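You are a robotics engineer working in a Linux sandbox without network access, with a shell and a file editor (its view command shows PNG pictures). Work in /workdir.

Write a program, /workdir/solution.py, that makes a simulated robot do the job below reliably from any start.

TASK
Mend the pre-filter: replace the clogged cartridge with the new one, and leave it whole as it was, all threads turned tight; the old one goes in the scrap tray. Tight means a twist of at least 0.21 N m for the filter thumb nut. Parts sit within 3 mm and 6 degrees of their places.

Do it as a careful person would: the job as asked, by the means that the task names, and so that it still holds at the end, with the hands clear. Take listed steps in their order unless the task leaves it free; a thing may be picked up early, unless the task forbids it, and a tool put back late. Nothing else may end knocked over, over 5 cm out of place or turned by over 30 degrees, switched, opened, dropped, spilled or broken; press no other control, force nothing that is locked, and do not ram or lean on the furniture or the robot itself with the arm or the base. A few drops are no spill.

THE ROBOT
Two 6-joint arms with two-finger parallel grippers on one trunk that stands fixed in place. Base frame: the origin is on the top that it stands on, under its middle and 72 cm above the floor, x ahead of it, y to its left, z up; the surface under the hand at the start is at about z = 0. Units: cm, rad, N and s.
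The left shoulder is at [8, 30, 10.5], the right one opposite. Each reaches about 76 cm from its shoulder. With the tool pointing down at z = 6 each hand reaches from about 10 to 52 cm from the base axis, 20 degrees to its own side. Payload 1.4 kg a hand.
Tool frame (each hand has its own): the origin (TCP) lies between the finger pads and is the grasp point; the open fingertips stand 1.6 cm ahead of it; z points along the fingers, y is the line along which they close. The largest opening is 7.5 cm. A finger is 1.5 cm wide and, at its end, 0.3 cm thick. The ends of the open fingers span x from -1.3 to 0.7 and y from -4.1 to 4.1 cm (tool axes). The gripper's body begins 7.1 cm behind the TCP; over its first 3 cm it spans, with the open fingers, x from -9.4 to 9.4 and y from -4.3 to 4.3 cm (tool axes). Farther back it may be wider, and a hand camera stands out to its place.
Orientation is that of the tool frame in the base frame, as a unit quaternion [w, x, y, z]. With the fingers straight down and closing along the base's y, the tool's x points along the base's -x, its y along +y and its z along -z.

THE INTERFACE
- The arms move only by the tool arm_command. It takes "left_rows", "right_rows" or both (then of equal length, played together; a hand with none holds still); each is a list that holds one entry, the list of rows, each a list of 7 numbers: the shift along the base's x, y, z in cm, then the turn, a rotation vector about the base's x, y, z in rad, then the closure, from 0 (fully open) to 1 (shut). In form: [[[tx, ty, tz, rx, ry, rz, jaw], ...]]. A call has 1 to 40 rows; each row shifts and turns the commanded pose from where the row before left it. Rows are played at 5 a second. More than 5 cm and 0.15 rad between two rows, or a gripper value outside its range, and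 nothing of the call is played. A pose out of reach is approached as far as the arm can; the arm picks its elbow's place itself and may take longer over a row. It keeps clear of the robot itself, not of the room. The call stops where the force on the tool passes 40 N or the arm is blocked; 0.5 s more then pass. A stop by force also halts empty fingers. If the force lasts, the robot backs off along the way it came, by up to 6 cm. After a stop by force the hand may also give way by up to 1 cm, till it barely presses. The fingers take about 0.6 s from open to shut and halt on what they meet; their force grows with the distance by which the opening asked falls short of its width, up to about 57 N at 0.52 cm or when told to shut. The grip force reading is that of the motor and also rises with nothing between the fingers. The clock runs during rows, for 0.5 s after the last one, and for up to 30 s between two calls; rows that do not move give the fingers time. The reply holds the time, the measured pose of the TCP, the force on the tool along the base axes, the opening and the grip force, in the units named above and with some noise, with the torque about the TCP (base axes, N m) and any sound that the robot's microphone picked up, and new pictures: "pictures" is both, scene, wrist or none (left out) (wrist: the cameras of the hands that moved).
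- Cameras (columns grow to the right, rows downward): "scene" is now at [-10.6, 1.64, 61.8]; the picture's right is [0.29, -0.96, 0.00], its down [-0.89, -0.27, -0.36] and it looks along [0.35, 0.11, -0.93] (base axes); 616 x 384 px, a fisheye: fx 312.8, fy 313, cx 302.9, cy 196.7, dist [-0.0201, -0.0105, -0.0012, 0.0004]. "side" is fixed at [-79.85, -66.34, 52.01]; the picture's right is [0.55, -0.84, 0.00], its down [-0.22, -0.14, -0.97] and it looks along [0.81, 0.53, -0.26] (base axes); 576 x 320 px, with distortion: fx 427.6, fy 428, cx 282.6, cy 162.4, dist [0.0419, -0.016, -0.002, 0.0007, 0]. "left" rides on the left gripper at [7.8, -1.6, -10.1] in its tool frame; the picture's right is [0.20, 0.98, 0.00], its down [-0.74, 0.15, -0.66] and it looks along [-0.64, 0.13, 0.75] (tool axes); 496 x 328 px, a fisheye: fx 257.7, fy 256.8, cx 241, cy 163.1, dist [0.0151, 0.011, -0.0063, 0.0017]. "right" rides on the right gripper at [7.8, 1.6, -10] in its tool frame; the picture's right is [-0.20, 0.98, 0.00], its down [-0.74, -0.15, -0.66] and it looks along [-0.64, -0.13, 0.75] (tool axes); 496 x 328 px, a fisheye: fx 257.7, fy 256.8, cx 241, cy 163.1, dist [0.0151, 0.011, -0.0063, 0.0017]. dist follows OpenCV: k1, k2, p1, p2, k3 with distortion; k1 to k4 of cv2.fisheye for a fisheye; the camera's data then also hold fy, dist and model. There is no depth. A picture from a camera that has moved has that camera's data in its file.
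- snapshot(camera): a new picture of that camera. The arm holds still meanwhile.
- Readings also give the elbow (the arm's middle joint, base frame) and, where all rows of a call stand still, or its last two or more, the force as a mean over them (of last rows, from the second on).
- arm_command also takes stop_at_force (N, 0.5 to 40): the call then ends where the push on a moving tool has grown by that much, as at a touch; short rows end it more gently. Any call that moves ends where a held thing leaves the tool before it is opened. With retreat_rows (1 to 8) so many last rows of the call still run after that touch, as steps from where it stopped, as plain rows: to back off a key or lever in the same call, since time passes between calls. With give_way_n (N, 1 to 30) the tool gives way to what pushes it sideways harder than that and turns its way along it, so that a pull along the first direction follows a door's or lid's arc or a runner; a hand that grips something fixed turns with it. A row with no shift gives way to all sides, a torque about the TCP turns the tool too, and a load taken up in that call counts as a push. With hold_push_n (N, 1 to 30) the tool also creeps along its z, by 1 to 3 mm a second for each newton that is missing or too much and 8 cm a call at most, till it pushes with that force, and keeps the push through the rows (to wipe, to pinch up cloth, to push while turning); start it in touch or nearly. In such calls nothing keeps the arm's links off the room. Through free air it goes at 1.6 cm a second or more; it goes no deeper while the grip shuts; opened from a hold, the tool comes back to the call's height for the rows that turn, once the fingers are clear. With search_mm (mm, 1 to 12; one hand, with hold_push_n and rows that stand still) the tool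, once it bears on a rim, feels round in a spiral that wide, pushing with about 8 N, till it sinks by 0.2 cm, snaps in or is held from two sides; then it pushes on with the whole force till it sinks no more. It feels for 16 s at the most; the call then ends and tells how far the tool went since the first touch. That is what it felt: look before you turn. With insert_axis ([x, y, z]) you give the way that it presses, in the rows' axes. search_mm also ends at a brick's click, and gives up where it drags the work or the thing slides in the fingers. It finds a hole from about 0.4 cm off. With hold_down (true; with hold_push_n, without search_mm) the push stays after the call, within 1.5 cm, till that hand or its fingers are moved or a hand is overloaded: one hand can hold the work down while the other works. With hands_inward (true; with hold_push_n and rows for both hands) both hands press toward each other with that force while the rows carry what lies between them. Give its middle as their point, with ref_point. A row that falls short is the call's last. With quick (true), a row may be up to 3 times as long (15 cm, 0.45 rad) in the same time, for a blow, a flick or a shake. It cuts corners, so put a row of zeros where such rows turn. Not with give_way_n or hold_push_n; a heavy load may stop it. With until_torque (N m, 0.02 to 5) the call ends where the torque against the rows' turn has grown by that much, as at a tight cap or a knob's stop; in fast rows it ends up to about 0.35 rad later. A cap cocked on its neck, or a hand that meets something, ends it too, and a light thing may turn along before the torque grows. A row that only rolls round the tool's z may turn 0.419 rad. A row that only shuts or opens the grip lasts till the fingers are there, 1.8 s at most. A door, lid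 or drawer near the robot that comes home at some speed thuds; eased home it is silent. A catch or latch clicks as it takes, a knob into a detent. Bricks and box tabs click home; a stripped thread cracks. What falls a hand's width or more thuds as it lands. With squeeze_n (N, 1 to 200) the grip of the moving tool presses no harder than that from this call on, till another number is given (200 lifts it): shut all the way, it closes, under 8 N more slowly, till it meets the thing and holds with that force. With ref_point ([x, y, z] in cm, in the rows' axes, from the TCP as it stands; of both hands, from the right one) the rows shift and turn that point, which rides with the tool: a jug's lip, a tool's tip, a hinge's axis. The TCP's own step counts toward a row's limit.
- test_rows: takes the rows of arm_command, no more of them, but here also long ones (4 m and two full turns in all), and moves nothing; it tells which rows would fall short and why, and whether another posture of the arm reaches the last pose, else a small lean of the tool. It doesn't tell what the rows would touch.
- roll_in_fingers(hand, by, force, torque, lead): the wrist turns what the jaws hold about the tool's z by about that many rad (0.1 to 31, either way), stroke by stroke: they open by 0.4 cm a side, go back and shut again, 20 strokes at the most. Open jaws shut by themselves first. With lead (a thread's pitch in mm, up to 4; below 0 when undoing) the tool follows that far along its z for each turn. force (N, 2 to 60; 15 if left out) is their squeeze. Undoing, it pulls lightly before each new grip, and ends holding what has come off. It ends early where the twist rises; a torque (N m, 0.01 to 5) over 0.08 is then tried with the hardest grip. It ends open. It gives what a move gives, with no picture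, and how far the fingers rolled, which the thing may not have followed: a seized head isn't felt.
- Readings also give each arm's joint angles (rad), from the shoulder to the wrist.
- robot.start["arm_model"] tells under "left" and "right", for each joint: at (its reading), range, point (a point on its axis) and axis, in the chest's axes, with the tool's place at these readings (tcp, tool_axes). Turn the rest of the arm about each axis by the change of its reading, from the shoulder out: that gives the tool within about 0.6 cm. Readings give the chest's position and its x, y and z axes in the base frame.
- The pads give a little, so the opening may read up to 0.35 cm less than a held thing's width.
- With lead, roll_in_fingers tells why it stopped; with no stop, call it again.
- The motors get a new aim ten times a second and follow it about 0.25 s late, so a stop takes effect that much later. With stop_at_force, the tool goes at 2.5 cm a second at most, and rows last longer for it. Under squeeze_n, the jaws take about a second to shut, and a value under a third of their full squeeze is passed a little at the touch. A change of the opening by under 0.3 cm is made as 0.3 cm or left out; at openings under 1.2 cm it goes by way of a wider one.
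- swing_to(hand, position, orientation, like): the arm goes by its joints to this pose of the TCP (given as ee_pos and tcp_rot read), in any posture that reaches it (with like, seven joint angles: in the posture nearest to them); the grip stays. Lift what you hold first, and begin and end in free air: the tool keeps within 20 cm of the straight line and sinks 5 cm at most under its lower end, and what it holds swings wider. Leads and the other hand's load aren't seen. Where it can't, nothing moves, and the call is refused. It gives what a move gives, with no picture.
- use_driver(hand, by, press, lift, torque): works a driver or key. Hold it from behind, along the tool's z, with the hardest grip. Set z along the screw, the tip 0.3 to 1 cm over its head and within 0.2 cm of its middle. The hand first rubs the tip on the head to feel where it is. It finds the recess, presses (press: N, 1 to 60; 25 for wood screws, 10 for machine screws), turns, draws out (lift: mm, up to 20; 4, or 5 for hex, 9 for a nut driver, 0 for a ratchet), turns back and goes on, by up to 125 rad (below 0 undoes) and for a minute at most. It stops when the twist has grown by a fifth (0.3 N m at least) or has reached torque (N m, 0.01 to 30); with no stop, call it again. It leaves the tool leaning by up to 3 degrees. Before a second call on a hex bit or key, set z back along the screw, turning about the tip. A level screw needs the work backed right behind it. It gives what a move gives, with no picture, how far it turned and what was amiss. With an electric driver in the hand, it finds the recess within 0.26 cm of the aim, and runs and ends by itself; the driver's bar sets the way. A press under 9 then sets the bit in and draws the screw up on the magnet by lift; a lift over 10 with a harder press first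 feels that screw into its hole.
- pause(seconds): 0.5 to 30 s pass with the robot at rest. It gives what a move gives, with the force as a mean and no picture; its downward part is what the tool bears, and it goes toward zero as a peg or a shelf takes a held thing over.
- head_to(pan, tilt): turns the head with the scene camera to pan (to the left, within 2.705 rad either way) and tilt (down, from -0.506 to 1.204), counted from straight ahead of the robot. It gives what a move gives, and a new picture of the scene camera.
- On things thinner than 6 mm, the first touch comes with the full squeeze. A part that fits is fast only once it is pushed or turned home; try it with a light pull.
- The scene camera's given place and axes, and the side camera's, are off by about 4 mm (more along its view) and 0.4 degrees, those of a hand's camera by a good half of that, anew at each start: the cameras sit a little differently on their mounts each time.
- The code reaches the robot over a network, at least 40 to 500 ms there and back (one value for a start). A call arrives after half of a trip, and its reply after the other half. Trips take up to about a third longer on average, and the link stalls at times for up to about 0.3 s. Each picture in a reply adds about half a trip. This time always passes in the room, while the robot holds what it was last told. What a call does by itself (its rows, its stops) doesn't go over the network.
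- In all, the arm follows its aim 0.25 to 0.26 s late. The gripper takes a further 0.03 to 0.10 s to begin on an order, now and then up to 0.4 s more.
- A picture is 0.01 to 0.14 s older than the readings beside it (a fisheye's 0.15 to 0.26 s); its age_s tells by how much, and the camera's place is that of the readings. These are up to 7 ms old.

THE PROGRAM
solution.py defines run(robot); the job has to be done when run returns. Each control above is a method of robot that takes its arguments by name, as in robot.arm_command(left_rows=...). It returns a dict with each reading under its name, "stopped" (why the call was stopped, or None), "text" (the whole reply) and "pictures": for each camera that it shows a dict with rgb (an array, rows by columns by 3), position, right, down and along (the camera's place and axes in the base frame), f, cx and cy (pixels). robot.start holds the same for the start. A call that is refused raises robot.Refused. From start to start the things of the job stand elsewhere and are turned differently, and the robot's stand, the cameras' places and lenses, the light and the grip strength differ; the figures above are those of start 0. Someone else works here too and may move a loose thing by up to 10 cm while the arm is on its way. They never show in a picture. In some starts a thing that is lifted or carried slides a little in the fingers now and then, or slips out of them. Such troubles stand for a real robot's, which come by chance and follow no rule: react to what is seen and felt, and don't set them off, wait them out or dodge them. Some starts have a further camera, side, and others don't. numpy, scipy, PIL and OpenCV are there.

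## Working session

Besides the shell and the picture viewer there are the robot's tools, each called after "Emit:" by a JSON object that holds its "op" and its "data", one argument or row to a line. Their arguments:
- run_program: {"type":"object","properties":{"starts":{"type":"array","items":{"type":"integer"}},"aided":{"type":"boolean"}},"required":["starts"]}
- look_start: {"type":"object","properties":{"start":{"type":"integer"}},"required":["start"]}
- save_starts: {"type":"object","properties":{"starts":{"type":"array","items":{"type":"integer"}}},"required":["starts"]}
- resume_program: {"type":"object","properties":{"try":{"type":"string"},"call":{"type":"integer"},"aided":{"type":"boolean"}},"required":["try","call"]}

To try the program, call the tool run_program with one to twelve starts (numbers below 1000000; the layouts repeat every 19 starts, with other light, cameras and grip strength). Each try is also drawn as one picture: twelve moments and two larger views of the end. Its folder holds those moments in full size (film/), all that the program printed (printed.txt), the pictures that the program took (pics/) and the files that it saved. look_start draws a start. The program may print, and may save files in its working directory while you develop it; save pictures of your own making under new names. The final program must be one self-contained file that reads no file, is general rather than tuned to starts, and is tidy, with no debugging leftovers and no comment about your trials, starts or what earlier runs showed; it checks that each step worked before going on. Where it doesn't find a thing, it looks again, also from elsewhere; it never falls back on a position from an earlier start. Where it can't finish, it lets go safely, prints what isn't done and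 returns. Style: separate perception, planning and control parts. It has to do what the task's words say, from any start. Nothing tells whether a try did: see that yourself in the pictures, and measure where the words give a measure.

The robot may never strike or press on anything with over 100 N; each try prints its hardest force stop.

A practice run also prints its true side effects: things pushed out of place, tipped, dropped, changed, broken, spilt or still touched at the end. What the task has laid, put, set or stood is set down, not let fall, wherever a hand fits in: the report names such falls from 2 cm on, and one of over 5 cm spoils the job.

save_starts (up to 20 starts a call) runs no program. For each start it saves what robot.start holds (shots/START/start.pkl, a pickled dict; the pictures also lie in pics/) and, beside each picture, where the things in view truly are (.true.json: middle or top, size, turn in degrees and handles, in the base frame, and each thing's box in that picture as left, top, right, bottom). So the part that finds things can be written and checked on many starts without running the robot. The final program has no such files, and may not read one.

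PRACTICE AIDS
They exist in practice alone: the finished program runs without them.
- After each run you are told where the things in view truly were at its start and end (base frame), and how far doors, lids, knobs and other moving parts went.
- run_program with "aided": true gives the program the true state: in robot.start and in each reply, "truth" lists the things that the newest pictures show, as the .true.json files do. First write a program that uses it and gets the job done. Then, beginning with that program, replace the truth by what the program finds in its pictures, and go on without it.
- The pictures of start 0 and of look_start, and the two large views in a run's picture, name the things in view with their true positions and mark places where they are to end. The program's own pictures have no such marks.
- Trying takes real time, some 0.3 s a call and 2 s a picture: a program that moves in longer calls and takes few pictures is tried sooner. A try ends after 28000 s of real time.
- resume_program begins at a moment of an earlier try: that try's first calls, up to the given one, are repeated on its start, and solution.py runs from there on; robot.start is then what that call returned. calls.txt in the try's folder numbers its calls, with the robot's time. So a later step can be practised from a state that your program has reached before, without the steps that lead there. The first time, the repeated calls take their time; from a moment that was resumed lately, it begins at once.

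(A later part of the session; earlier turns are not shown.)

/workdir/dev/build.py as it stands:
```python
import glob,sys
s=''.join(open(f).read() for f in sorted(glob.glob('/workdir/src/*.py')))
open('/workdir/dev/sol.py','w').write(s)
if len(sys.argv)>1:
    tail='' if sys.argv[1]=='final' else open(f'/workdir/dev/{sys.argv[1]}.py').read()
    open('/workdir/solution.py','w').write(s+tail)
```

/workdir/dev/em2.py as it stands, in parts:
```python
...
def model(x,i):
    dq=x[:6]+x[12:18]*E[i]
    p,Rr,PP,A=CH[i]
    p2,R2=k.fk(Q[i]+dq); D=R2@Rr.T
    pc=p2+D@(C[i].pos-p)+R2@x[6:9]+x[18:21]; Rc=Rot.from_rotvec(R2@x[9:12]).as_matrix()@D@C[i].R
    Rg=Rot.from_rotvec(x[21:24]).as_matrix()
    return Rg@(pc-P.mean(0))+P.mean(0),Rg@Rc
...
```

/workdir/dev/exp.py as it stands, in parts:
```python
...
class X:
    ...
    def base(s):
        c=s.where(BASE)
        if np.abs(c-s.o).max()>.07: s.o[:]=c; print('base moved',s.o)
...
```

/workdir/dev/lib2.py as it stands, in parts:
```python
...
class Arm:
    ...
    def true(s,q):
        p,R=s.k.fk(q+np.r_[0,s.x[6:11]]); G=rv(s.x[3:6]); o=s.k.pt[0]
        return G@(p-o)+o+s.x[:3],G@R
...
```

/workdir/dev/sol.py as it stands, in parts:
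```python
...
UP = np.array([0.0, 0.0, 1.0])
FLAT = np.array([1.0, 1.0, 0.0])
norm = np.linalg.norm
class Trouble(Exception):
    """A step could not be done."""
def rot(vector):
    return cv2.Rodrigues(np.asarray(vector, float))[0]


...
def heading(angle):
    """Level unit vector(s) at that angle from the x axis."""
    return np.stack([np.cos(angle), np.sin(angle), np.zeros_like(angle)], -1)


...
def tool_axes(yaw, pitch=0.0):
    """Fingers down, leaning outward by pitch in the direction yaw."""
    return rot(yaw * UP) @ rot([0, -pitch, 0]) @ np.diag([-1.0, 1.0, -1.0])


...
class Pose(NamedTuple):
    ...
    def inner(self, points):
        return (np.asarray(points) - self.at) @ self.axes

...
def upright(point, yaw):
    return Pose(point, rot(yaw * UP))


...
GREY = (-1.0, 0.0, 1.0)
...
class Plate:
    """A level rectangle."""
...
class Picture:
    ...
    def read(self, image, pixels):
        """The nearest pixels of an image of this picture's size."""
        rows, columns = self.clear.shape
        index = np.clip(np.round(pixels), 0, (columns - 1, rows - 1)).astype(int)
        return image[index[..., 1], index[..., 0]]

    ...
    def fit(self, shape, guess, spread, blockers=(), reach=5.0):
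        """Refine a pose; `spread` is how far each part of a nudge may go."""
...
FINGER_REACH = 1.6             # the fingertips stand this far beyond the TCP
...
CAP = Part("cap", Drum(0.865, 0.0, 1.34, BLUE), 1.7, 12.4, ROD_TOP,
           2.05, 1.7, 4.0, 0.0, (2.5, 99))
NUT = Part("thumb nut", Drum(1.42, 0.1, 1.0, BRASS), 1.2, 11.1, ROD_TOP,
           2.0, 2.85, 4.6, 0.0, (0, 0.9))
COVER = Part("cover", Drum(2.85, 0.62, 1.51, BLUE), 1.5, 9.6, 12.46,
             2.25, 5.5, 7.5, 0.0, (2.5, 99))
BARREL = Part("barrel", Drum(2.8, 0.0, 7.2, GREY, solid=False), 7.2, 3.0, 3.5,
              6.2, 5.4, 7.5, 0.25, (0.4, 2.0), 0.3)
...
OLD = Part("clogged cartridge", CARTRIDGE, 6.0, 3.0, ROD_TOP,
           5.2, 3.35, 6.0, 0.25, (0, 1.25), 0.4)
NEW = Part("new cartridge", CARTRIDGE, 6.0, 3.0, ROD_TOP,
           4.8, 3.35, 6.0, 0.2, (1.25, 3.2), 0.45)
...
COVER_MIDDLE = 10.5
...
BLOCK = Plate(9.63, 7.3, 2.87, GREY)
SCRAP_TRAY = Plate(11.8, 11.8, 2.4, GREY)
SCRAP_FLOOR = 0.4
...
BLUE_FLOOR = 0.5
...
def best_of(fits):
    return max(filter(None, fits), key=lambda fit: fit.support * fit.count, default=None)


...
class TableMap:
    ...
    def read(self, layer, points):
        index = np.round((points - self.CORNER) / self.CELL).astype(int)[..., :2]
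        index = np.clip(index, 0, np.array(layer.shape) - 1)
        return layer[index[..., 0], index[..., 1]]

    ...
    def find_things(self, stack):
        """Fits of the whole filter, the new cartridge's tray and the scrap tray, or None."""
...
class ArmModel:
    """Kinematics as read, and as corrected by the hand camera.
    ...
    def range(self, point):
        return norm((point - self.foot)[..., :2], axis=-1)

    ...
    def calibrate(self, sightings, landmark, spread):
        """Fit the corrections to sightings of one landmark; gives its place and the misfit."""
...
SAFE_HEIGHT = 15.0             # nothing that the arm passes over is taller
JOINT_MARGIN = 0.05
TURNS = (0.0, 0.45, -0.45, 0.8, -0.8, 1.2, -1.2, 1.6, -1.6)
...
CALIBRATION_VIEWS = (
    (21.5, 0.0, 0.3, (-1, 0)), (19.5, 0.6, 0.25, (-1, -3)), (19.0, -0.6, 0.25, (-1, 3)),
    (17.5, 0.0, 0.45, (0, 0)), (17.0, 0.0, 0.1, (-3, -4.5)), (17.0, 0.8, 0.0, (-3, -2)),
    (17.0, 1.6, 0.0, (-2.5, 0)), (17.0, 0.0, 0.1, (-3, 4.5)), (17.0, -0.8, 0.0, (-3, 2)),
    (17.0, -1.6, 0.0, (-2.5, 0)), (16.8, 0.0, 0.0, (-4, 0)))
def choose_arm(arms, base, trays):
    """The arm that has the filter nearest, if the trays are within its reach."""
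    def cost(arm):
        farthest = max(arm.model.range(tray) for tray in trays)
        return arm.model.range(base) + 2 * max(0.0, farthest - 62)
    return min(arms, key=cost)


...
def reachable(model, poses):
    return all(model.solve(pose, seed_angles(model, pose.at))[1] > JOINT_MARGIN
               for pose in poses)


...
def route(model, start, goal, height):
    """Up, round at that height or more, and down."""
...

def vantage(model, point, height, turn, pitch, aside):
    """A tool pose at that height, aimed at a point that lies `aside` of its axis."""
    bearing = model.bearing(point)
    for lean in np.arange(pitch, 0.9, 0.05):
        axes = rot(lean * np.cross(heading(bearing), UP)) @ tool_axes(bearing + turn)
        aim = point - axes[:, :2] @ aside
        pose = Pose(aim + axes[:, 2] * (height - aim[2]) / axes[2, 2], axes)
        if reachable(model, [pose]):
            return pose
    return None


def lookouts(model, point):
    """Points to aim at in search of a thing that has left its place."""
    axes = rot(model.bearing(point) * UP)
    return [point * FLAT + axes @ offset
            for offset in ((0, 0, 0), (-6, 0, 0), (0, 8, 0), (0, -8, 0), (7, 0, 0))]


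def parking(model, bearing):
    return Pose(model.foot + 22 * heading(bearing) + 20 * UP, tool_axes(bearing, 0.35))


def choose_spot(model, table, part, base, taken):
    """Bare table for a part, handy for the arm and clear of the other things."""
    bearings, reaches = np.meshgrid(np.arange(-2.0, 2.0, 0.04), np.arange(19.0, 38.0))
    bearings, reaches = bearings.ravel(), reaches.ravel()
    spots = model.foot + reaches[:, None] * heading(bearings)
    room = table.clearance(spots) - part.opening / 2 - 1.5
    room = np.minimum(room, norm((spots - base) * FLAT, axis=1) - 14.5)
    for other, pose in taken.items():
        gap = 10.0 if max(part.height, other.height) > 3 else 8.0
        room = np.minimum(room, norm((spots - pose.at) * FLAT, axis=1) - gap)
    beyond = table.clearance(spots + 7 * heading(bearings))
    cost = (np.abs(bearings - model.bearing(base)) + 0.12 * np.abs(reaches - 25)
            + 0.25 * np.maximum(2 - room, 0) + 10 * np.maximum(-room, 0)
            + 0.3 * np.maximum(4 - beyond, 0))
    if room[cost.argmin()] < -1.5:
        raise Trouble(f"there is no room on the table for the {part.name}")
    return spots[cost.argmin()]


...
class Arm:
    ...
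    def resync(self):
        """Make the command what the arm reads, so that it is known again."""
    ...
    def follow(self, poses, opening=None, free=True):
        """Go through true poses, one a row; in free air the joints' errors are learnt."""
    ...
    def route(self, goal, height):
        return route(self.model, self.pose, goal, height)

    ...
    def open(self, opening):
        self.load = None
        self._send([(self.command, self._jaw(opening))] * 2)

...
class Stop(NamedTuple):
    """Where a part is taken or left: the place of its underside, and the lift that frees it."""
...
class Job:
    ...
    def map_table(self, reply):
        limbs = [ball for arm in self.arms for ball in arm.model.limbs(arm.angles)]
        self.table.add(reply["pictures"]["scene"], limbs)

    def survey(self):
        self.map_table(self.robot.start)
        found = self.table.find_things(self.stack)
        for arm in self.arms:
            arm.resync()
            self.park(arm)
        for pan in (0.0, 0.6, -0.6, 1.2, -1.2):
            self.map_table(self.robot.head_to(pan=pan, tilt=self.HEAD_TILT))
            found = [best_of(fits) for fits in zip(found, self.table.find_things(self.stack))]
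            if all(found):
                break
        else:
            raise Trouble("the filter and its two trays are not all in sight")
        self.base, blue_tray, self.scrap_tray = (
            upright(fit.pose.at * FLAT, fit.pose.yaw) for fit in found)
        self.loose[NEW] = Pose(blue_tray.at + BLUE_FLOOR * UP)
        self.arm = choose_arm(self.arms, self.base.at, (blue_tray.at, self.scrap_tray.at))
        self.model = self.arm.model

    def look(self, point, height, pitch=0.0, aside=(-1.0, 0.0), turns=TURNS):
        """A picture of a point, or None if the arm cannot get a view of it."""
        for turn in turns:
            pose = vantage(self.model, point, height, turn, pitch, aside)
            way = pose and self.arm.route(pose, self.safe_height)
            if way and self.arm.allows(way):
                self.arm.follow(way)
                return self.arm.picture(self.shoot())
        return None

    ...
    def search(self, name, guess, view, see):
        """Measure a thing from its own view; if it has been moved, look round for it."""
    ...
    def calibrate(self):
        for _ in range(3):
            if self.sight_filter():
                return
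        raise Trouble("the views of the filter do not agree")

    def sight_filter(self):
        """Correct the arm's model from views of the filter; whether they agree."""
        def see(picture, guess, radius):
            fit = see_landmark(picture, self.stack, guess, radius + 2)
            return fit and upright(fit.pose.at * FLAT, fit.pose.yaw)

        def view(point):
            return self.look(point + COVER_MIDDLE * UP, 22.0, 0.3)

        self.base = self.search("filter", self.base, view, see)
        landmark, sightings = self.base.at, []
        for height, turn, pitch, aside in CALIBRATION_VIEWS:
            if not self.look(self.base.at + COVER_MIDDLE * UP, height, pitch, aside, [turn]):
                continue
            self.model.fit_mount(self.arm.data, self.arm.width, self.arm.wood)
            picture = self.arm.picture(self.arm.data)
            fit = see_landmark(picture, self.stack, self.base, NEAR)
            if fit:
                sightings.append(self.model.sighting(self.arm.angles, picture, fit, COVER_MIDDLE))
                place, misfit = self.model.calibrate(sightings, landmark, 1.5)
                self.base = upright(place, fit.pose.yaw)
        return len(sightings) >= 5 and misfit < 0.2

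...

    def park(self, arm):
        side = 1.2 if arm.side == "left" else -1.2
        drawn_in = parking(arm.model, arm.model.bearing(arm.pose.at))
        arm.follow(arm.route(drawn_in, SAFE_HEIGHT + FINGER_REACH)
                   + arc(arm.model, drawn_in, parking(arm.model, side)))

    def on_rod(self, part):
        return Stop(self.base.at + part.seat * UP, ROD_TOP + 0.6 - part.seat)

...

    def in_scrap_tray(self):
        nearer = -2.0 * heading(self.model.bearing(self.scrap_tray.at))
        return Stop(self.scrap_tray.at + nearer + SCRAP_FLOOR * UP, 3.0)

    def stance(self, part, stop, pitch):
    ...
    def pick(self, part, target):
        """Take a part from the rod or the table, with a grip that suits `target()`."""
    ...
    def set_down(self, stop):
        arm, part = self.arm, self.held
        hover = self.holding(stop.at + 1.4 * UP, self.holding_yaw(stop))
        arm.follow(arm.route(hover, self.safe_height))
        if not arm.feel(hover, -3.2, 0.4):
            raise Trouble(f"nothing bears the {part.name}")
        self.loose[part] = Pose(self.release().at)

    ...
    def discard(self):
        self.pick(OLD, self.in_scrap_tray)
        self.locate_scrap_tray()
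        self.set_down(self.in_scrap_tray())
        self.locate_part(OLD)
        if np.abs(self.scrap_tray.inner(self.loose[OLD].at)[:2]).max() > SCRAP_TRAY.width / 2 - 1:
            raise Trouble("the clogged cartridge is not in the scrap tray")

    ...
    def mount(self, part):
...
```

View /workdir/tmp/m.png

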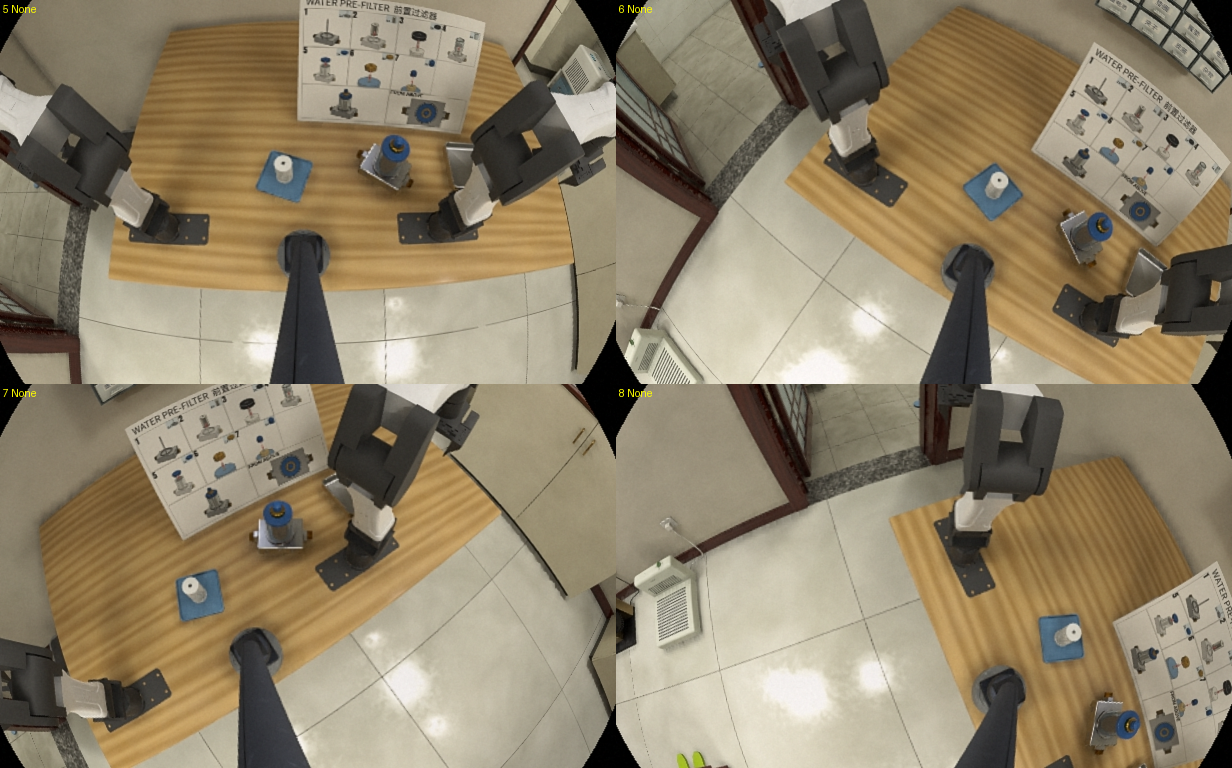

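```bash
cd /workdir; cat > dev/ed.py <<'E'
def sub(f,a,b,n=1):
    f='/workdir/src/'+f; s=open(f).read(); assert a in s,(f,a); open(f,'w').write(s.replace(a,b,n))
def between(f,a,b,new):
    f='/workdir/src/'+f; s=open(f).read(); i=s.index(a); j=s.index(b,i+1) if b else len(s); open(f,'w').write(s[:i]+new+s[j:])
E
cd dev; python - <<'E'
from ed import *
between('50_plan.py','def vantage(','def lookouts(','''def vantage(model, point, height, turn, pitch, aside):
    """A tool pose at that height, aimed at a point that lies `aside` of its axis, or None."""
    bearing = model.bearing(point)
    for lean in np.arange(pitch, 0.9, 0.05):
        axes = rot(lean * np.cross(heading(bearing), UP)) @ tool_axes(bearing + turn)
        aim = point - axes[:, :2] @ aside
        at = aim + axes[:, 2] * (height - aim[2]) / axes[2, 2]
        pose = Pose(at + max(0.0, NEAREST_VIEW - model.range(at)) * heading(bearing), axes)
        if reachable(model, [pose]):
            x, y, z = pose.inner(point * FLAT + min(point[2], BLOCK.top) * UP) - model.mount.at
            return pose if -x > 0.2 * z and abs(y) < 0.7 * z else None
    return None


''')
sub('50_plan.py','JOINT_MARGIN =','NEAREST_VIEW = 16.0            # nearer to its foot the arm cannot hold the hand high\nJOINT_MARGIN =')
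between('50_plan.py','    bearings, reaches = np.meshgrid','    bearings, reaches = bearings.ravel','    bearings, reaches = np.meshgrid(np.arange(-2.0, 2.0, 0.04), np.arange(20.0, 38.0))\n')
between('50_plan.py','    cost = (np.abs(bearings','    if room[','''    cost = (0.4 * np.abs(bearings - model.bearing(base)) + ((reaches - 26) / 8) ** 2
            + 0.25 * np.maximum(2 - room, 0) + 10 * np.maximum(-room, 0)
            + 0.3 * np.maximum(4 - beyond, 0))
''')
sub('50_plan.py',"(21.5, 0.0, 0.3, (-1, 0)), (19.5, 0.6, 0.25, (-1, -3)), (19.0, -0.6, 0.25, (-1, 3)),","(20.0, 0.0, 0.25, (-1, 0)), (19.0, 0.7, 0.2, (-1, -3)), (18.5, -0.7, 0.2, (-1, 3)),")
sub('25_parts.py','SCRAP_TRAY = Plate(11.8, 11.8, 2.4, GREY)','SCRAP_TRAY = Plate(11.9, 11.9, 2.45, GREY)')
between('70_job.py','    def survey(self):','    def look(self','''    def survey(self):
        """Find the things with the head camera; the arms move until they hide none."""
        self.map_table(self.robot.start)
        found = self.table.find_things(self.stack)
        for arm in self.arms:
            arm.resync()
        for outward, pan in ((0.0, 0.0), (PARKED, 0.0), (-0.8, 0.4), (PARKED, -0.4)):
            for arm in self.arms:
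                self.park(arm, outward)
            self.map_table(self.robot.head_to(pan=pan, tilt=self.HEAD_TILT))
            found = [best_of(fits) for fits in zip(found, self.table.find_things(self.stack))]
            if all(found) and outward == PARKED:
                break
        else:
            raise Trouble("the filter and its two trays are not all in sight")
        self.base, blue_tray, self.scrap_tray = (
            upright(fit.pose.at * FLAT, fit.pose.yaw) for fit in found)
        self.loose[NEW] = Pose(blue_tray.at + BLUE_FLOOR * UP)
        self.arm = choose_arm(self.arms, self.base.at, (blue_tray.at, self.scrap_tray.at))
        self.model = self.arm.model

''')
between('70_job.py','    def park(self','    def on_rod','''    def park(self, arm, outward=PARKED):
        bearing = outward if arm.side == "left" else -outward
        arm.follow(arm.route(parking(arm.model, bearing), SAFE_HEIGHT + FINGER_REACH))

''')
sub('50_plan.py','JOINT_MARGIN =','PARKED = 1.2                   # bearing of an idle arm, away from the other one\nJOINT_MARGIN =')
sub('70_job.py','return self.look(point + COVER_MIDDLE * UP, 22.0, 0.3)','return self.look(point + COVER_MIDDLE * UP, 20.5, 0.2)')
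sub('70_job.py','''        self.base = self.search("filter", self.base, view, see)
        landmark, sightings = self.base.at, []
''','''        landmark, sightings = self.base.at, []
        self.base = self.search("filter", self.base, view, see)
        if norm(self.base.at - landmark) > 4:
            landmark = self.base.at
''')
sub('70_job.py','calibrate(sightings, landmark, 1.5)','calibrate(sightings, landmark, 0.5)')
sub('70_job.py','''    def in_scrap_tray(self):
        nearer = -2.0 * heading(self.model.bearing(self.scrap_tray.at))
        return Stop(self.scrap_tray.at + nearer + SCRAP_FLOOR * UP, 3.0)
''','''    def in_scrap_tray(self, farther):
        outward = heading(self.model.bearing(self.scrap_tray.at))
        return Stop(self.scrap_tray.at * FLAT + farther * outward + SCRAP_FLOOR * UP, 3.0)
''')
sub('70_job.py','self.pick(OLD, self.in_scrap_tray)','self.pick(OLD, partial(self.in_scrap_tray, 1.0))')
sub('70_job.py','self.set_down(self.in_scrap_tray())','self.set_down(self.in_scrap_tray(-1.5))')
E
python build.py tail; cat > t9.py <<'E'
import pickle,json
from sol import *
np.set_printoptions(precision=1,suppress=True,linewidth=200)
for i in range(19):
    s=pickle.load(open(f'../shots/{i}/start.pkl','rb'))
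    T={t['name']:np.array(t['centre'])*FLAT for t in json.load(open(f'../shots/{i}/pics/000_scene.true.json'))['things'] if 'centre' in t}
    class A:
        def __init__(a,side): a.model=ArmModel(s,side); a.side=side
    b,n,c=T['water filter base'],T['blue cartridge tray'],T['scrap tray']
    a=choose_arm([A('left'),A('right')],b,(n,c)); M=a.model
    V=[vantage(M,b+10.5*UP,*v) is not None for v in CALIBRATION_VIEWS]
    def first(p,h,pitch,aside): return next((t for t in TURNS if vantage(M,p,h,t,pitch,aside)),None)
    def pit(p,hs): return next((q for q in np.arange(0,.8,.05) if any(reachable(M,[Pose(p+h*UP,tool_axes(M.bearing(p)+t,q)) for h in hs]) for t in TURNS)),None)
    print(i,a.side,np.array([M.range(x) for x in (b,n,c)]),sum(V),'first',first(b+10.5*UP,20.5,.2,(-1,0)),'loc',first(b+10.5*UP,16.6,0,(-2,0)),'peek',[first(b+10.5*UP,15+p.grip,0,(-2,p.drum.radius+3)) for p in (NEW,BARREL,COVER)],'new',first(n+3.5*UP,11,0,(0,0)),'scrap',first(c,20.2,0,(0,0)),first(c+3*UP,11,0,(0,0)),
      'pitch',np.round([pit(b,(13.7+p.grip,p.seat+p.grip)) for p in (CAP,NUT,COVER,BARREL,OLD)],2).tolist(),pit(n,(5.3,8.3)),pit(c,(5.6,8.6)))
E
python t9.py
```

```text
0 left [23.  15.2 52. ] 10 first 0.0 loc 0.0 peek [0.0, 0.0, 0.0] new 0.0 scrap 0.0 0.0 pitch [0.0, 0.0, 0.0, 0.15, 0.1] 0.0 0.35000000000000003
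1 right [17.9 36.1 17.6] 10 first 0.8 loc 0.0 peek [0.0, 0.45, 0.0] new 0.0 scrap 1.2 0.0 pitch [0.0, 0.0, 0.0, 0.2, 0.15] 0.0 0.0
2 left [23.2 14.5 52. ] 10 first 0.0 loc 0.0 peek [0.0, 0.0, 0.0] new 0.0 scrap 0.0 0.0 pitch [0.0, 0.0, 0.0, 0.15, 0.15] 0.0 0.35000000000000003
3 left [22.1 14.4 51.8] 10 first 0.0 loc 0.0 peek [0.0, 0.0, 0.0] new 0.0 scrap 0.0 0.0 pitch [0.0, 0.0, 0.0, 0.2, 0.15] 0.0 0.35000000000000003
4 left [18.  25.  20.3] 10 first 0.8 loc 0.0 peek [0.0, 0.45, 0.0] new 0.0 scrap 0.8 0.0 pitch [0.0, 0.0, 0.0, 0.2, 0.15] 0.0 0.0
5 left [27.9 13.8 50.8] 10 first 0.0 loc 0.0 peek [0.0, 0.0, 0.0] new 0.0 scrap 0.0 0.0 pitch [0.0, 0.0, 0.0, 0.15, 0.15] 0.0 0.30000000000000004
6 left [16.3 13.8 51.8] 7 first 1.2 loc 0.0 peek [0.45, 0.8, 0.0] new 0.0 scrap 0.0 0.0 pitch [0.0, 0.0, 0.0, 0.25, 0.2] 0.0 0.35000000000000003
7 right [28.4 50.4 16.7] 9 first 0.0 loc 0.0 peek [0.0, 0.0, 0.0] new 0.0 scrap 1.6 0.0 pitch [0.0, 0.0, 0.0, 0.2, 0.15] 0.30000000000000004 0.0
8 left [19.8 14.2 52.1] 10 first 0.0 loc 0.0 peek [0.0, 0.0, 0.0] new 0.0 scrap 0.0 0.0 pitch [0.0, 0.0, 0.0, 0.2, 0.15] 0.0 0.35000000000000003
9 left [19.  16.4 42.1] 10 first 0.45 loc 0.0 peek [0.0, 0.45, 0.0] new 0.0 scrap 0.0 0.0 pitch [0.0, 0.0, 0.0, 0.2, 0.15] 0.0 0.0
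10 left [15.2 18.3 33.3] 7 first 1.2 loc 0.0 peek [0.45, 0.8, 0.0] new 0.0 scrap 0.0 0.0 pitch [0.05, 0.0, 0.05, 0.3, 0.25] 0.0 0.0
11 left [30.9 17.3 61.8] 10 first 0.0 loc 0.0 peek [0.0, 0.0, 0.0] new 0.0 scrap 0.0 0.0 pitch [0.0, 0.0, 0.0, 0.2, 0.15] 0.0 0.7000000000000001
12 left [23.1 13.9 52.1] 10 first 0.0 loc 0.0 peek [0.0, 0.0, 0.0] new 0.0 scrap 0.0 0.0 pitch [0.0, 0.0, 0.0, 0.15, 0.15] 0.0 0.35000000000000003
13 left [26.3 13.9 52.1] 10 first 0.0 loc 0.0 peek [0.0, 0.0, 0.0] new 0.0 scrap 0.0 0.0 pitch [0.0, 0.0, 0.0, 0.15, 0.15] 0.0 0.35000000000000003
14 left [20.7 13.5 41.1] 10 first 0.0 loc 0.0 peek [0.0, 0.0, 0.0] new 0.0 scrap 0.0 0.0 pitch [0.0, 0.0, 0.0, 0.2, 0.15] 0.0 0.0
15 right [24.2 56.9 16.9] 9 first 0.0 loc 0.0 peek [0.0, 0.0, 0.0] new 0.0 scrap 1.6 0.0 pitch [0.0, 0.0, 0.0, 0.15, 0.1] 0.5 0.0
16 left [29.8 14.5 57. ] 10 first 0.0 loc 0.0 peek [0.0, 0.0, 0.0] new 0.0 scrap 0.0 0.0 pitch [0.0, 0.0, 0.0, 0.2, 0.15] 0.0 0.55
17 left [30.1 14.5 52.1] 10 first 0.0 loc 0.0 peek [0.0, 0.0, 0.0] new 0.0 scrap 0.0 0.0 pitch [0.0, 0.0, 0.0, 0.2, 0.15] 0.0 0.35000000000000003
18 left [20.8 14.5 55.1] 10 first 0.0 loc 0.0 peek [0.0, 0.0, 0.0] new 0.0 scrap 0.0 0.0 pitch [0.0, 0.0, 0.0, 0.2, 0.15] 0.0 0.45
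```

Emit:
{"op": "run_program", "data": {
  "starts": [19,20,23,24,25,26,29,30,34,35,37,28],
  "aided": true
}}

```text
start 19: the program ran to its end; ended at 625 s after 324 calls; force stops 0; side effects: none; picture: runs/014_start19/film.png
truly, at the start (base frame, cm): water filter base middle [14.1, 8.5, 6.6], turned -145.0 degrees; new cartridge middle [19.8, 23.6, 3.5], turned -91.0 degrees; filter barrel middle [14.1, 8.5, 6.6], turned -145.0 degrees; filter cover middle [14.1, 8.5, 10.3], turned -145.0 degrees; filter thumb nut middle [14.1, 8.5, 11.7], turned -145.0 degrees; rod cap middle [14.1, 8.5, 13.3], turned -145.0 degrees; clogged cartridge middle [14.1, 8.5, 6.0], turned -145.0 degrees; scrap tray top [22.9, -19.2, 0.4], turned -92.0 degrees; scrap tray middle [22.9, -19.2, 1.3], turned -92.0 degrees; blue cartridge tray middle [19.8, 23.6, 1.1], turned -91.0 degrees; water filter leaflet middle [45.7, -0.5, 13.3], turned -99.0 degrees; flat batteries drawer middle [67.7, 18.8, 30.4], slid to 0.0 (shut 0.0, open 9.0); spare pegs drawer middle [67.7, 9.6, 30.4], slid to 0.0 (shut 0.0, open 9.0); coat buttons drawer middle [67.7, 18.8, 37.0], slid to 0.0 (shut 0.0, open 9.0); odds and ends drawer middle [67.7, -8.8, 30.4], slid to 0.0 (shut 0.0, open 9.0); tap washers drawer middle [67.7, 9.6, 37.0], slid to 0.0 (shut 0.0, open 9.0)
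truly, at the end (base frame, cm): water filter base middle [14.1, 8.5, 6.6], turned -145.0 degrees; new cartridge middle [14.1, 8.6, 6.0], turned -162.0 degrees; cartridge seal middle [14.1, 8.5, 9.6], turned -134.0 degrees; filter barrel middle [25.6, 47.8, 3.6], turned -32.0 degrees; filter cover middle [30.7, 36.7, 0.8], turned -59.0 degrees; filter thumb nut middle [31.5, 26.6, 0.6], turned 172.0 degrees; rod cap middle [29.4, 15.0, 0.9], turned -108.0 degrees; clogged cartridge middle [22.4, -17.7, 3.4], turned -140.0 degrees; scrap tray top [22.9, -19.2, 0.4], turned -92.0 degrees; blue cartridge tray middle [19.7, 23.6, 1.1], turned -91.0 degrees; scrap tray middle [22.9, -19.2, 1.3], turned -92.0 degrees
truly, parts that move: flat batteries drawer slides from 0 (shut) to 90 (open) mm: 0 at the start, 0 to 0 on the way, 0 at the end; spare pegs drawer slides from 0 (shut) to 90 (open) mm: 0 at the start, 0 to 0 on the way, 0 at the end; coat buttons drawer slides from 0 (shut) to 90 (open) mm: 0 at the start, 0 to 0 on the way, 0 at the end; odds and ends drawer slides from 0 (shut) to 90 (open) mm: 0 at the start, 0 to 0 on the way, 0 at the end; tap washers drawer slides from 0 (shut) to 90 (open) mm: 0 at the start, 0 to 0 on the way, 0 at the end; spare batteries drawer slides from 0 (shut) to 90 (open) mm: 0 at the start, 0 to 0 on the way, 0 at the end; rubber bands drawer slides from 0 (shut) to 90 (open) mm: 0 at the start, 0 to 0 on the way, 0 at the end
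02.2 mount seal
      #261 fit r2.5 d [-0.03  0.08 -0.17] s0.98 n51
   #261 t=511.4 locate_part seal -> None [14.34 54.58  0.37] vs truth(rel) [-5.2  11.44  3.68] mm tilt 0
   grip seal pitch 0.00 turn 0.00 from [14.34 54.58  0.37] to [14.26  8.34  9.  ]
   #268 t=519.7 settle [14.34 54.58  2.22] 0.12 -> None err [-1.83 -1.85  0.08]
   #269 t=522.0 shut 30 -> None w 3.46
   #270 t=524.5 pick seal  -> None [-0.25 -0.01  1.86] w 3.44
      #273 fit r2.5 d [0.01 0.07 0.1 ] s0.76 n124
   #273 t=533.5 locate_filter  -> None [14.31  8.46  0.  ] true [14.1  8.5  0. ]
   #276 t=537.8 measure_grasp  -> None [-0.69  0.03  1.9 ] w 3.36 vs truth(rel) [ 0.63 -1.75 -1.63] mm tilt 2
   #277 t=539.0 settle [14.02  9.11 15.44] 0.05 -> None err [-0.41 -0.11  0.35]
   #282 t=547.4 feel [14.02  9.11 15.44] -4.85 1.20 -> False moved [  0.71  -2.29 -46.41] F [0.7, -4.0, 2.9] w 3.35
   #285 t=551.7 release  -> [14.38  8.22  8.92] 
== #286 t=551.7 mount barrel
      #288 fit r2.5 d [-0.   -0.22 -0.28] s0.29 n115
      #288 fit r12.0 d [-0.   -0.22 -0.28] s0.29 n115
      #291 fit r12.0 d [-0.17 -0.26 -0.06] s0.24 n80
      #294 fit r12.0 d [  5.24 -11.09   0.03] s0.34 n70
      #297 fit r2.5 d [ 0.1  -0.13  0.11] s0.36 n119
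   #297 t=573.6 locate_part barrel -> None [30.82 37.3   0.83] vs truth(rel) [  50.15 -104.65    8.29] mm tilt 0
   grip barrel pitch 0.25 turn 0.00 from [30.82 37.3   0.83] to [14.31  8.46  3.  ]
   #302 t=580.0 settle [30.82 37.3   7.03] 0.12 -> None err [-0.55 -0.23 -0.27]
   #303 t=584.1 shut 30 -> None w 0.0
      #307 fit r2.5 d [ 0.04 -0.13  0.12] s0.37 n120
   #307 t=591.3 locate_part barrel -> None [30.86 37.16  0.95] vs truth(rel) [  50.51 -105.99    9.49] mm tilt 0
   grip barrel pitch 0.25 turn 0.00 from [30.86 37.16  0.95] to [14.31  8.46  3.  ]
   #311 t=596.6 settle [30.86 37.16  7.15] 0.12 -> None err [ 0.1  -0.3   0.33]
   #312 t=600.8 shut 30 -> None w 0.0
      #316 fit r2.5 d [-0.05  0.04  0.1 ] s0.37 n120
   #316 t=607.8 locate_part barrel -> None [30.8  37.21  1.05] vs truth(rel) [  49.97 -105.57   10.51] mm tilt 0
   grip barrel pitch 0.25 turn 0.00 from [30.8  37.21  1.05] to [14.31  8.46  3.  ]
   #320 t=613.1 settle [30.8  37.21  7.25] 0.12 -> None err [ 0.03  0.32 -0.28]
   #321 t=617.1 shut 30 -> None w 0.0
Could not put on the barrel: the fingers missed the barrel.
Not done: put on the barrel; put on the cover; put on the thumb nut; tighten the thumb nut; put on the cap; check the filter
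== #323 t=618.8 leave 
calls 325 time 624.5

start 20: the program ran to its end; ended at 306 s after 146 calls; force stops 0; side effects: none; picture: runs/014_start20/film.png
truly, at the start (base frame, cm): water filter base middle [19.3, -18.1, 6.6], turned -123.0 degrees; new cartridge middle [18.0, 4.0, 3.5], turned -109.0 degrees; filter barrel middle [19.3, -18.1, 6.6], turned -123.0 degrees; filter cover middle [19.3, -18.1, 10.3], turned -123.0 degrees; filter thumb nut middle [19.3, -18.1, 11.7], turned -123.0 degrees; rod cap middle [19.3, -18.1, 13.3], turned -123.0 degrees; clogged cartridge middle [19.3, -18.1, 6.0], turned -123.0 degrees; scrap tray top [20.5, -40.0, 0.4], turned -90.0 degrees; water filter leaflet middle [41.0, -20.2, 13.3], turned -93.0 degrees; scrap tray middle [20.5, -40.0, 1.3], turned -90.0 degrees; blue cartridge tray middle [18.0, 4.0, 1.1], turned -109.0 degrees; odds and ends drawer middle [67.7, -28.8, 30.4], slid to 0.0 (shut 0.0, open 9.0); rubber bands drawer middle [67.7, -19.6, 30.4], slid to 0.0 (shut 0.0, open 9.0); spare batteries drawer middle [67.7, -28.8, 37.0], slid to 0.0 (shut 0.0, open 9.0)
truly, at the end (base frame, cm): water filter base middle [19.3, -18.1, 6.6], turned -123.0 degrees; new cartridge middle [18.0, 4.0, 3.5], turned -109.0 degrees; filter barrel middle [19.3, -18.1, 6.6], turned -123.0 degrees; filter cover middle [19.3, -18.1, 10.4], turned -123.0 degrees; filter thumb nut middle [12.0, -55.3, 0.6], turned -53.0 degrees; rod cap middle [22.8, -52.6, 0.9], turned 143.0 degrees; clogged cartridge middle [19.3, -18.1, 6.0], turned -123.0 degrees; scrap tray top [20.5, -40.0, 0.4], turned -90.0 degrees; scrap tray middle [20.5, -40.0, 1.3], turned -90.0 degrees; water filter leaflet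 middle [41.0, -20.2, 13.3], turned -93.0 degrees
truly, parts that move: odds and ends drawer slides from 0 (shut) to 90 (open) mm: 0 at the start, 0 to 0 on the way, 0 at the end; rubber bands drawer slides from 0 (shut) to 90 (open) mm: 0 at the start, 0 to 0 on the way, 0 at the end; spare batteries drawer slides from 0 (shut) to 90 (open) mm: 0 at the start, 0 to 0 on the way, 0 at the end; hose washers drawer slides from 0 (shut) to 90 (open) mm: 0 at the start, 0 to 0 on the way, 0 at the end
e  -> [ 23.61 -53.04   0.34] 
== #70 t=138.1 unscrew 
      #72 fit r2.5 d [ 0.05 -0.02 -0.02] s0.89 n154
   #72 t=145.2 locate_filter  -> None [ 19.97 -17.97   0.  ] true [ 19.3 -18.1   0. ]
   #75 t=148.8 settle [ 19.97 -17.97  12.95] 0.12 -> None err [-0.24  0.55 -0.13]
   #77 t=148.8 reach_nut thumb nut 0.00 -> (0.71 -1.04 2.26) 
      stroke t=156.2 [ 19.93 -18.02  13.04] w 2.74 T -0.06
      stroke t=164.6 [ 19.81 -17.83  13.03] w 2.74 T -0.06
      stroke t=172.9 [ 19.78 -17.8   13.06] w 2.74 T -0.06
      stroke t=181.2 [ 19.77 -17.81  13.17] w 2.74 T -0.09
      stroke t=189.4 [ 19.78 -17.84  13.16] w 2.74 T -0.08
      stroke t=197.8 [ 19.86 -17.96  13.25] w 2.74 T -0.08
      stroke t=206.2 [ 19.92 -17.98  13.34] w 2.77 T -0.1
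      stroke t=214.5 [ 19.88 -17.94  13.33] w 2.74 T -0.07
      stroke t=222.9 [ 19.89 -17.96  13.45] w 2.77 T -0.06
      stroke t=231.3 [ 19.88 -17.94  13.5 ] w 2.77 T -0.07
      stroke t=239.6 [ 19.89 -17.94  13.61] w 2.74 T -0.07
      stroke t=248.0 [ 19.91 -17.94  13.62] w 2.77 T -0.08
      stroke t=256.3 [ 19.92 -17.94  13.66] w 2.77 T -0.04
   #117 t=257.6 feel [ 19.97 -17.97  13.55] 0.60 0.60 -> False moved [-0.45  0.38  7.09] F [-1.4, -1.2, -2.2] w 2.77
== #120 t=260.2 stow thumb nut
      #122 fit r2.5 d [-0.03  0.08  0.02] s0.80 n149
   #122 t=266.5 locate_filter  -> None [ 19.93 -17.91   0.  ] true [ 19.3 -18.1   0. ]
      #123 t=266.5 snapshot  taken
   grip thumb nut pitch 0.10 turn 0.00 from [ 19.93 -17.91  11.7 ] to [ 12.71 -56.15   0.  ]
   #128 t=271.0 settle [ 19.93 -17.91  13.7 ] 0.12 -> None err [0.49 0.11 1.08]
   #129 t=272.9 shut 30 -> None w 2.69
   #130 t=274.8 pick thumb nut  -> None [ 0.37 -0.    2.06] w 2.69
      #131 t=274.8 snapshot  taken
   #137 t=287.9 feel [ 12.75 -56.3    3.48] -3.20 0.40 -> True moved [ 0.19  1.94 -9.43] F [1.2, -0.6, 9.4] w 2.69
   #140 t=291.6 release  -> [ 12.73 -55.95   0.46] 
== #141 t=291.6 stow cover
      #143 fit r2.5 d [ 0.04 -0.12  0.  ] s0.88 n123
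   #143 t=299.1 locate_filter  -> None [ 19.97 -18.     0.  ] true [ 19.3 -18.1   0. ]
      #144 t=299.1 snapshot  taken
Could not take off the cover: the arm cannot carry the cover to its place.
Not done: take off the cover; take off the barrel; take off the seal; put the clogged cartridge in the scrap tray; put on the new cartridge; put on the seal; put on the barrel; put on the cover; put on the thumb nut; tighten the thumb nut; put on the cap; check the filter
== #145 t=299.1 leave 
calls 147 time 306.2

start 23: the program ran to its end; ended at 587 s after 370 calls; force stops 0; side effects: none; picture: runs/014_start23/film.png
truly, at the start (base frame, cm): water filter base middle [24.0, 31.3, 6.6], turned 154.0 degrees; new cartridge middle [12.1, 5.8, 3.5], turned 77.0 degrees; cartridge seal middle [24.0, 31.3, 9.6], turned 154.0 degrees; filter barrel middle [24.0, 31.3, 6.6], turned 154.0 degrees; filter cover middle [24.0, 31.3, 10.3], turned 154.0 degrees; filter thumb nut middle [24.0, 31.3, 11.7], turned 154.0 degrees; rod cap middle [24.0, 31.3, 13.3], turned 154.0 degrees; clogged cartridge middle [24.0, 31.3, 6.0], turned 154.0 degrees; scrap tray top [9.5, 50.0, 0.4], turned 90.0 degrees; blue cartridge tray middle [12.1, 5.8, 1.1], turned 77.0 degrees; scrap tray middle [9.5, 50.0, 1.3], turned 90.0 degrees
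truly, at the end (base frame, cm): water filter base middle [24.0, 31.3, 6.6], turned 154.0 degrees; new cartridge middle [23.8, 31.2, 6.0], turned 161.0 degrees; cartridge seal middle [23.9, 31.2, 9.6], turned 169.0 degrees; filter barrel middle [21.9, 58.7, 3.6], turned -179.0 degrees; filter cover middle [24.8, 5.0, 0.8], turned 94.0 degrees; filter thumb nut middle [26.8, 14.1, 0.6], turned -15.0 degrees; rod cap middle [25.9, 48.2, 0.9], turned -167.0 degrees; clogged cartridge middle [9.2, 48.5, 3.4], turned -126.0 degrees; scrap tray top [9.5, 50.0, 0.4], turned 90.0 degrees; scrap tray middle [9.5, 50.0, 1.3], turned 90.0 degrees; water filter leaflet middle [-14.7, 31.6, 13.3], turned 82.0 degrees
truly, parts that move: odds and ends drawer slides from 0 (shut) to 90 (open) mm: 0 at the start, 0 to 0 on the way, 0 at the end
1.76 -1.37 -0.  ]
   #299 t=475.2 feel [24.   31.95 16.48] -8.87 1.20 -> True moved [ -2.44  -2.15 -84.77] F [-1.1, -1.9, 5.9] w 3.3
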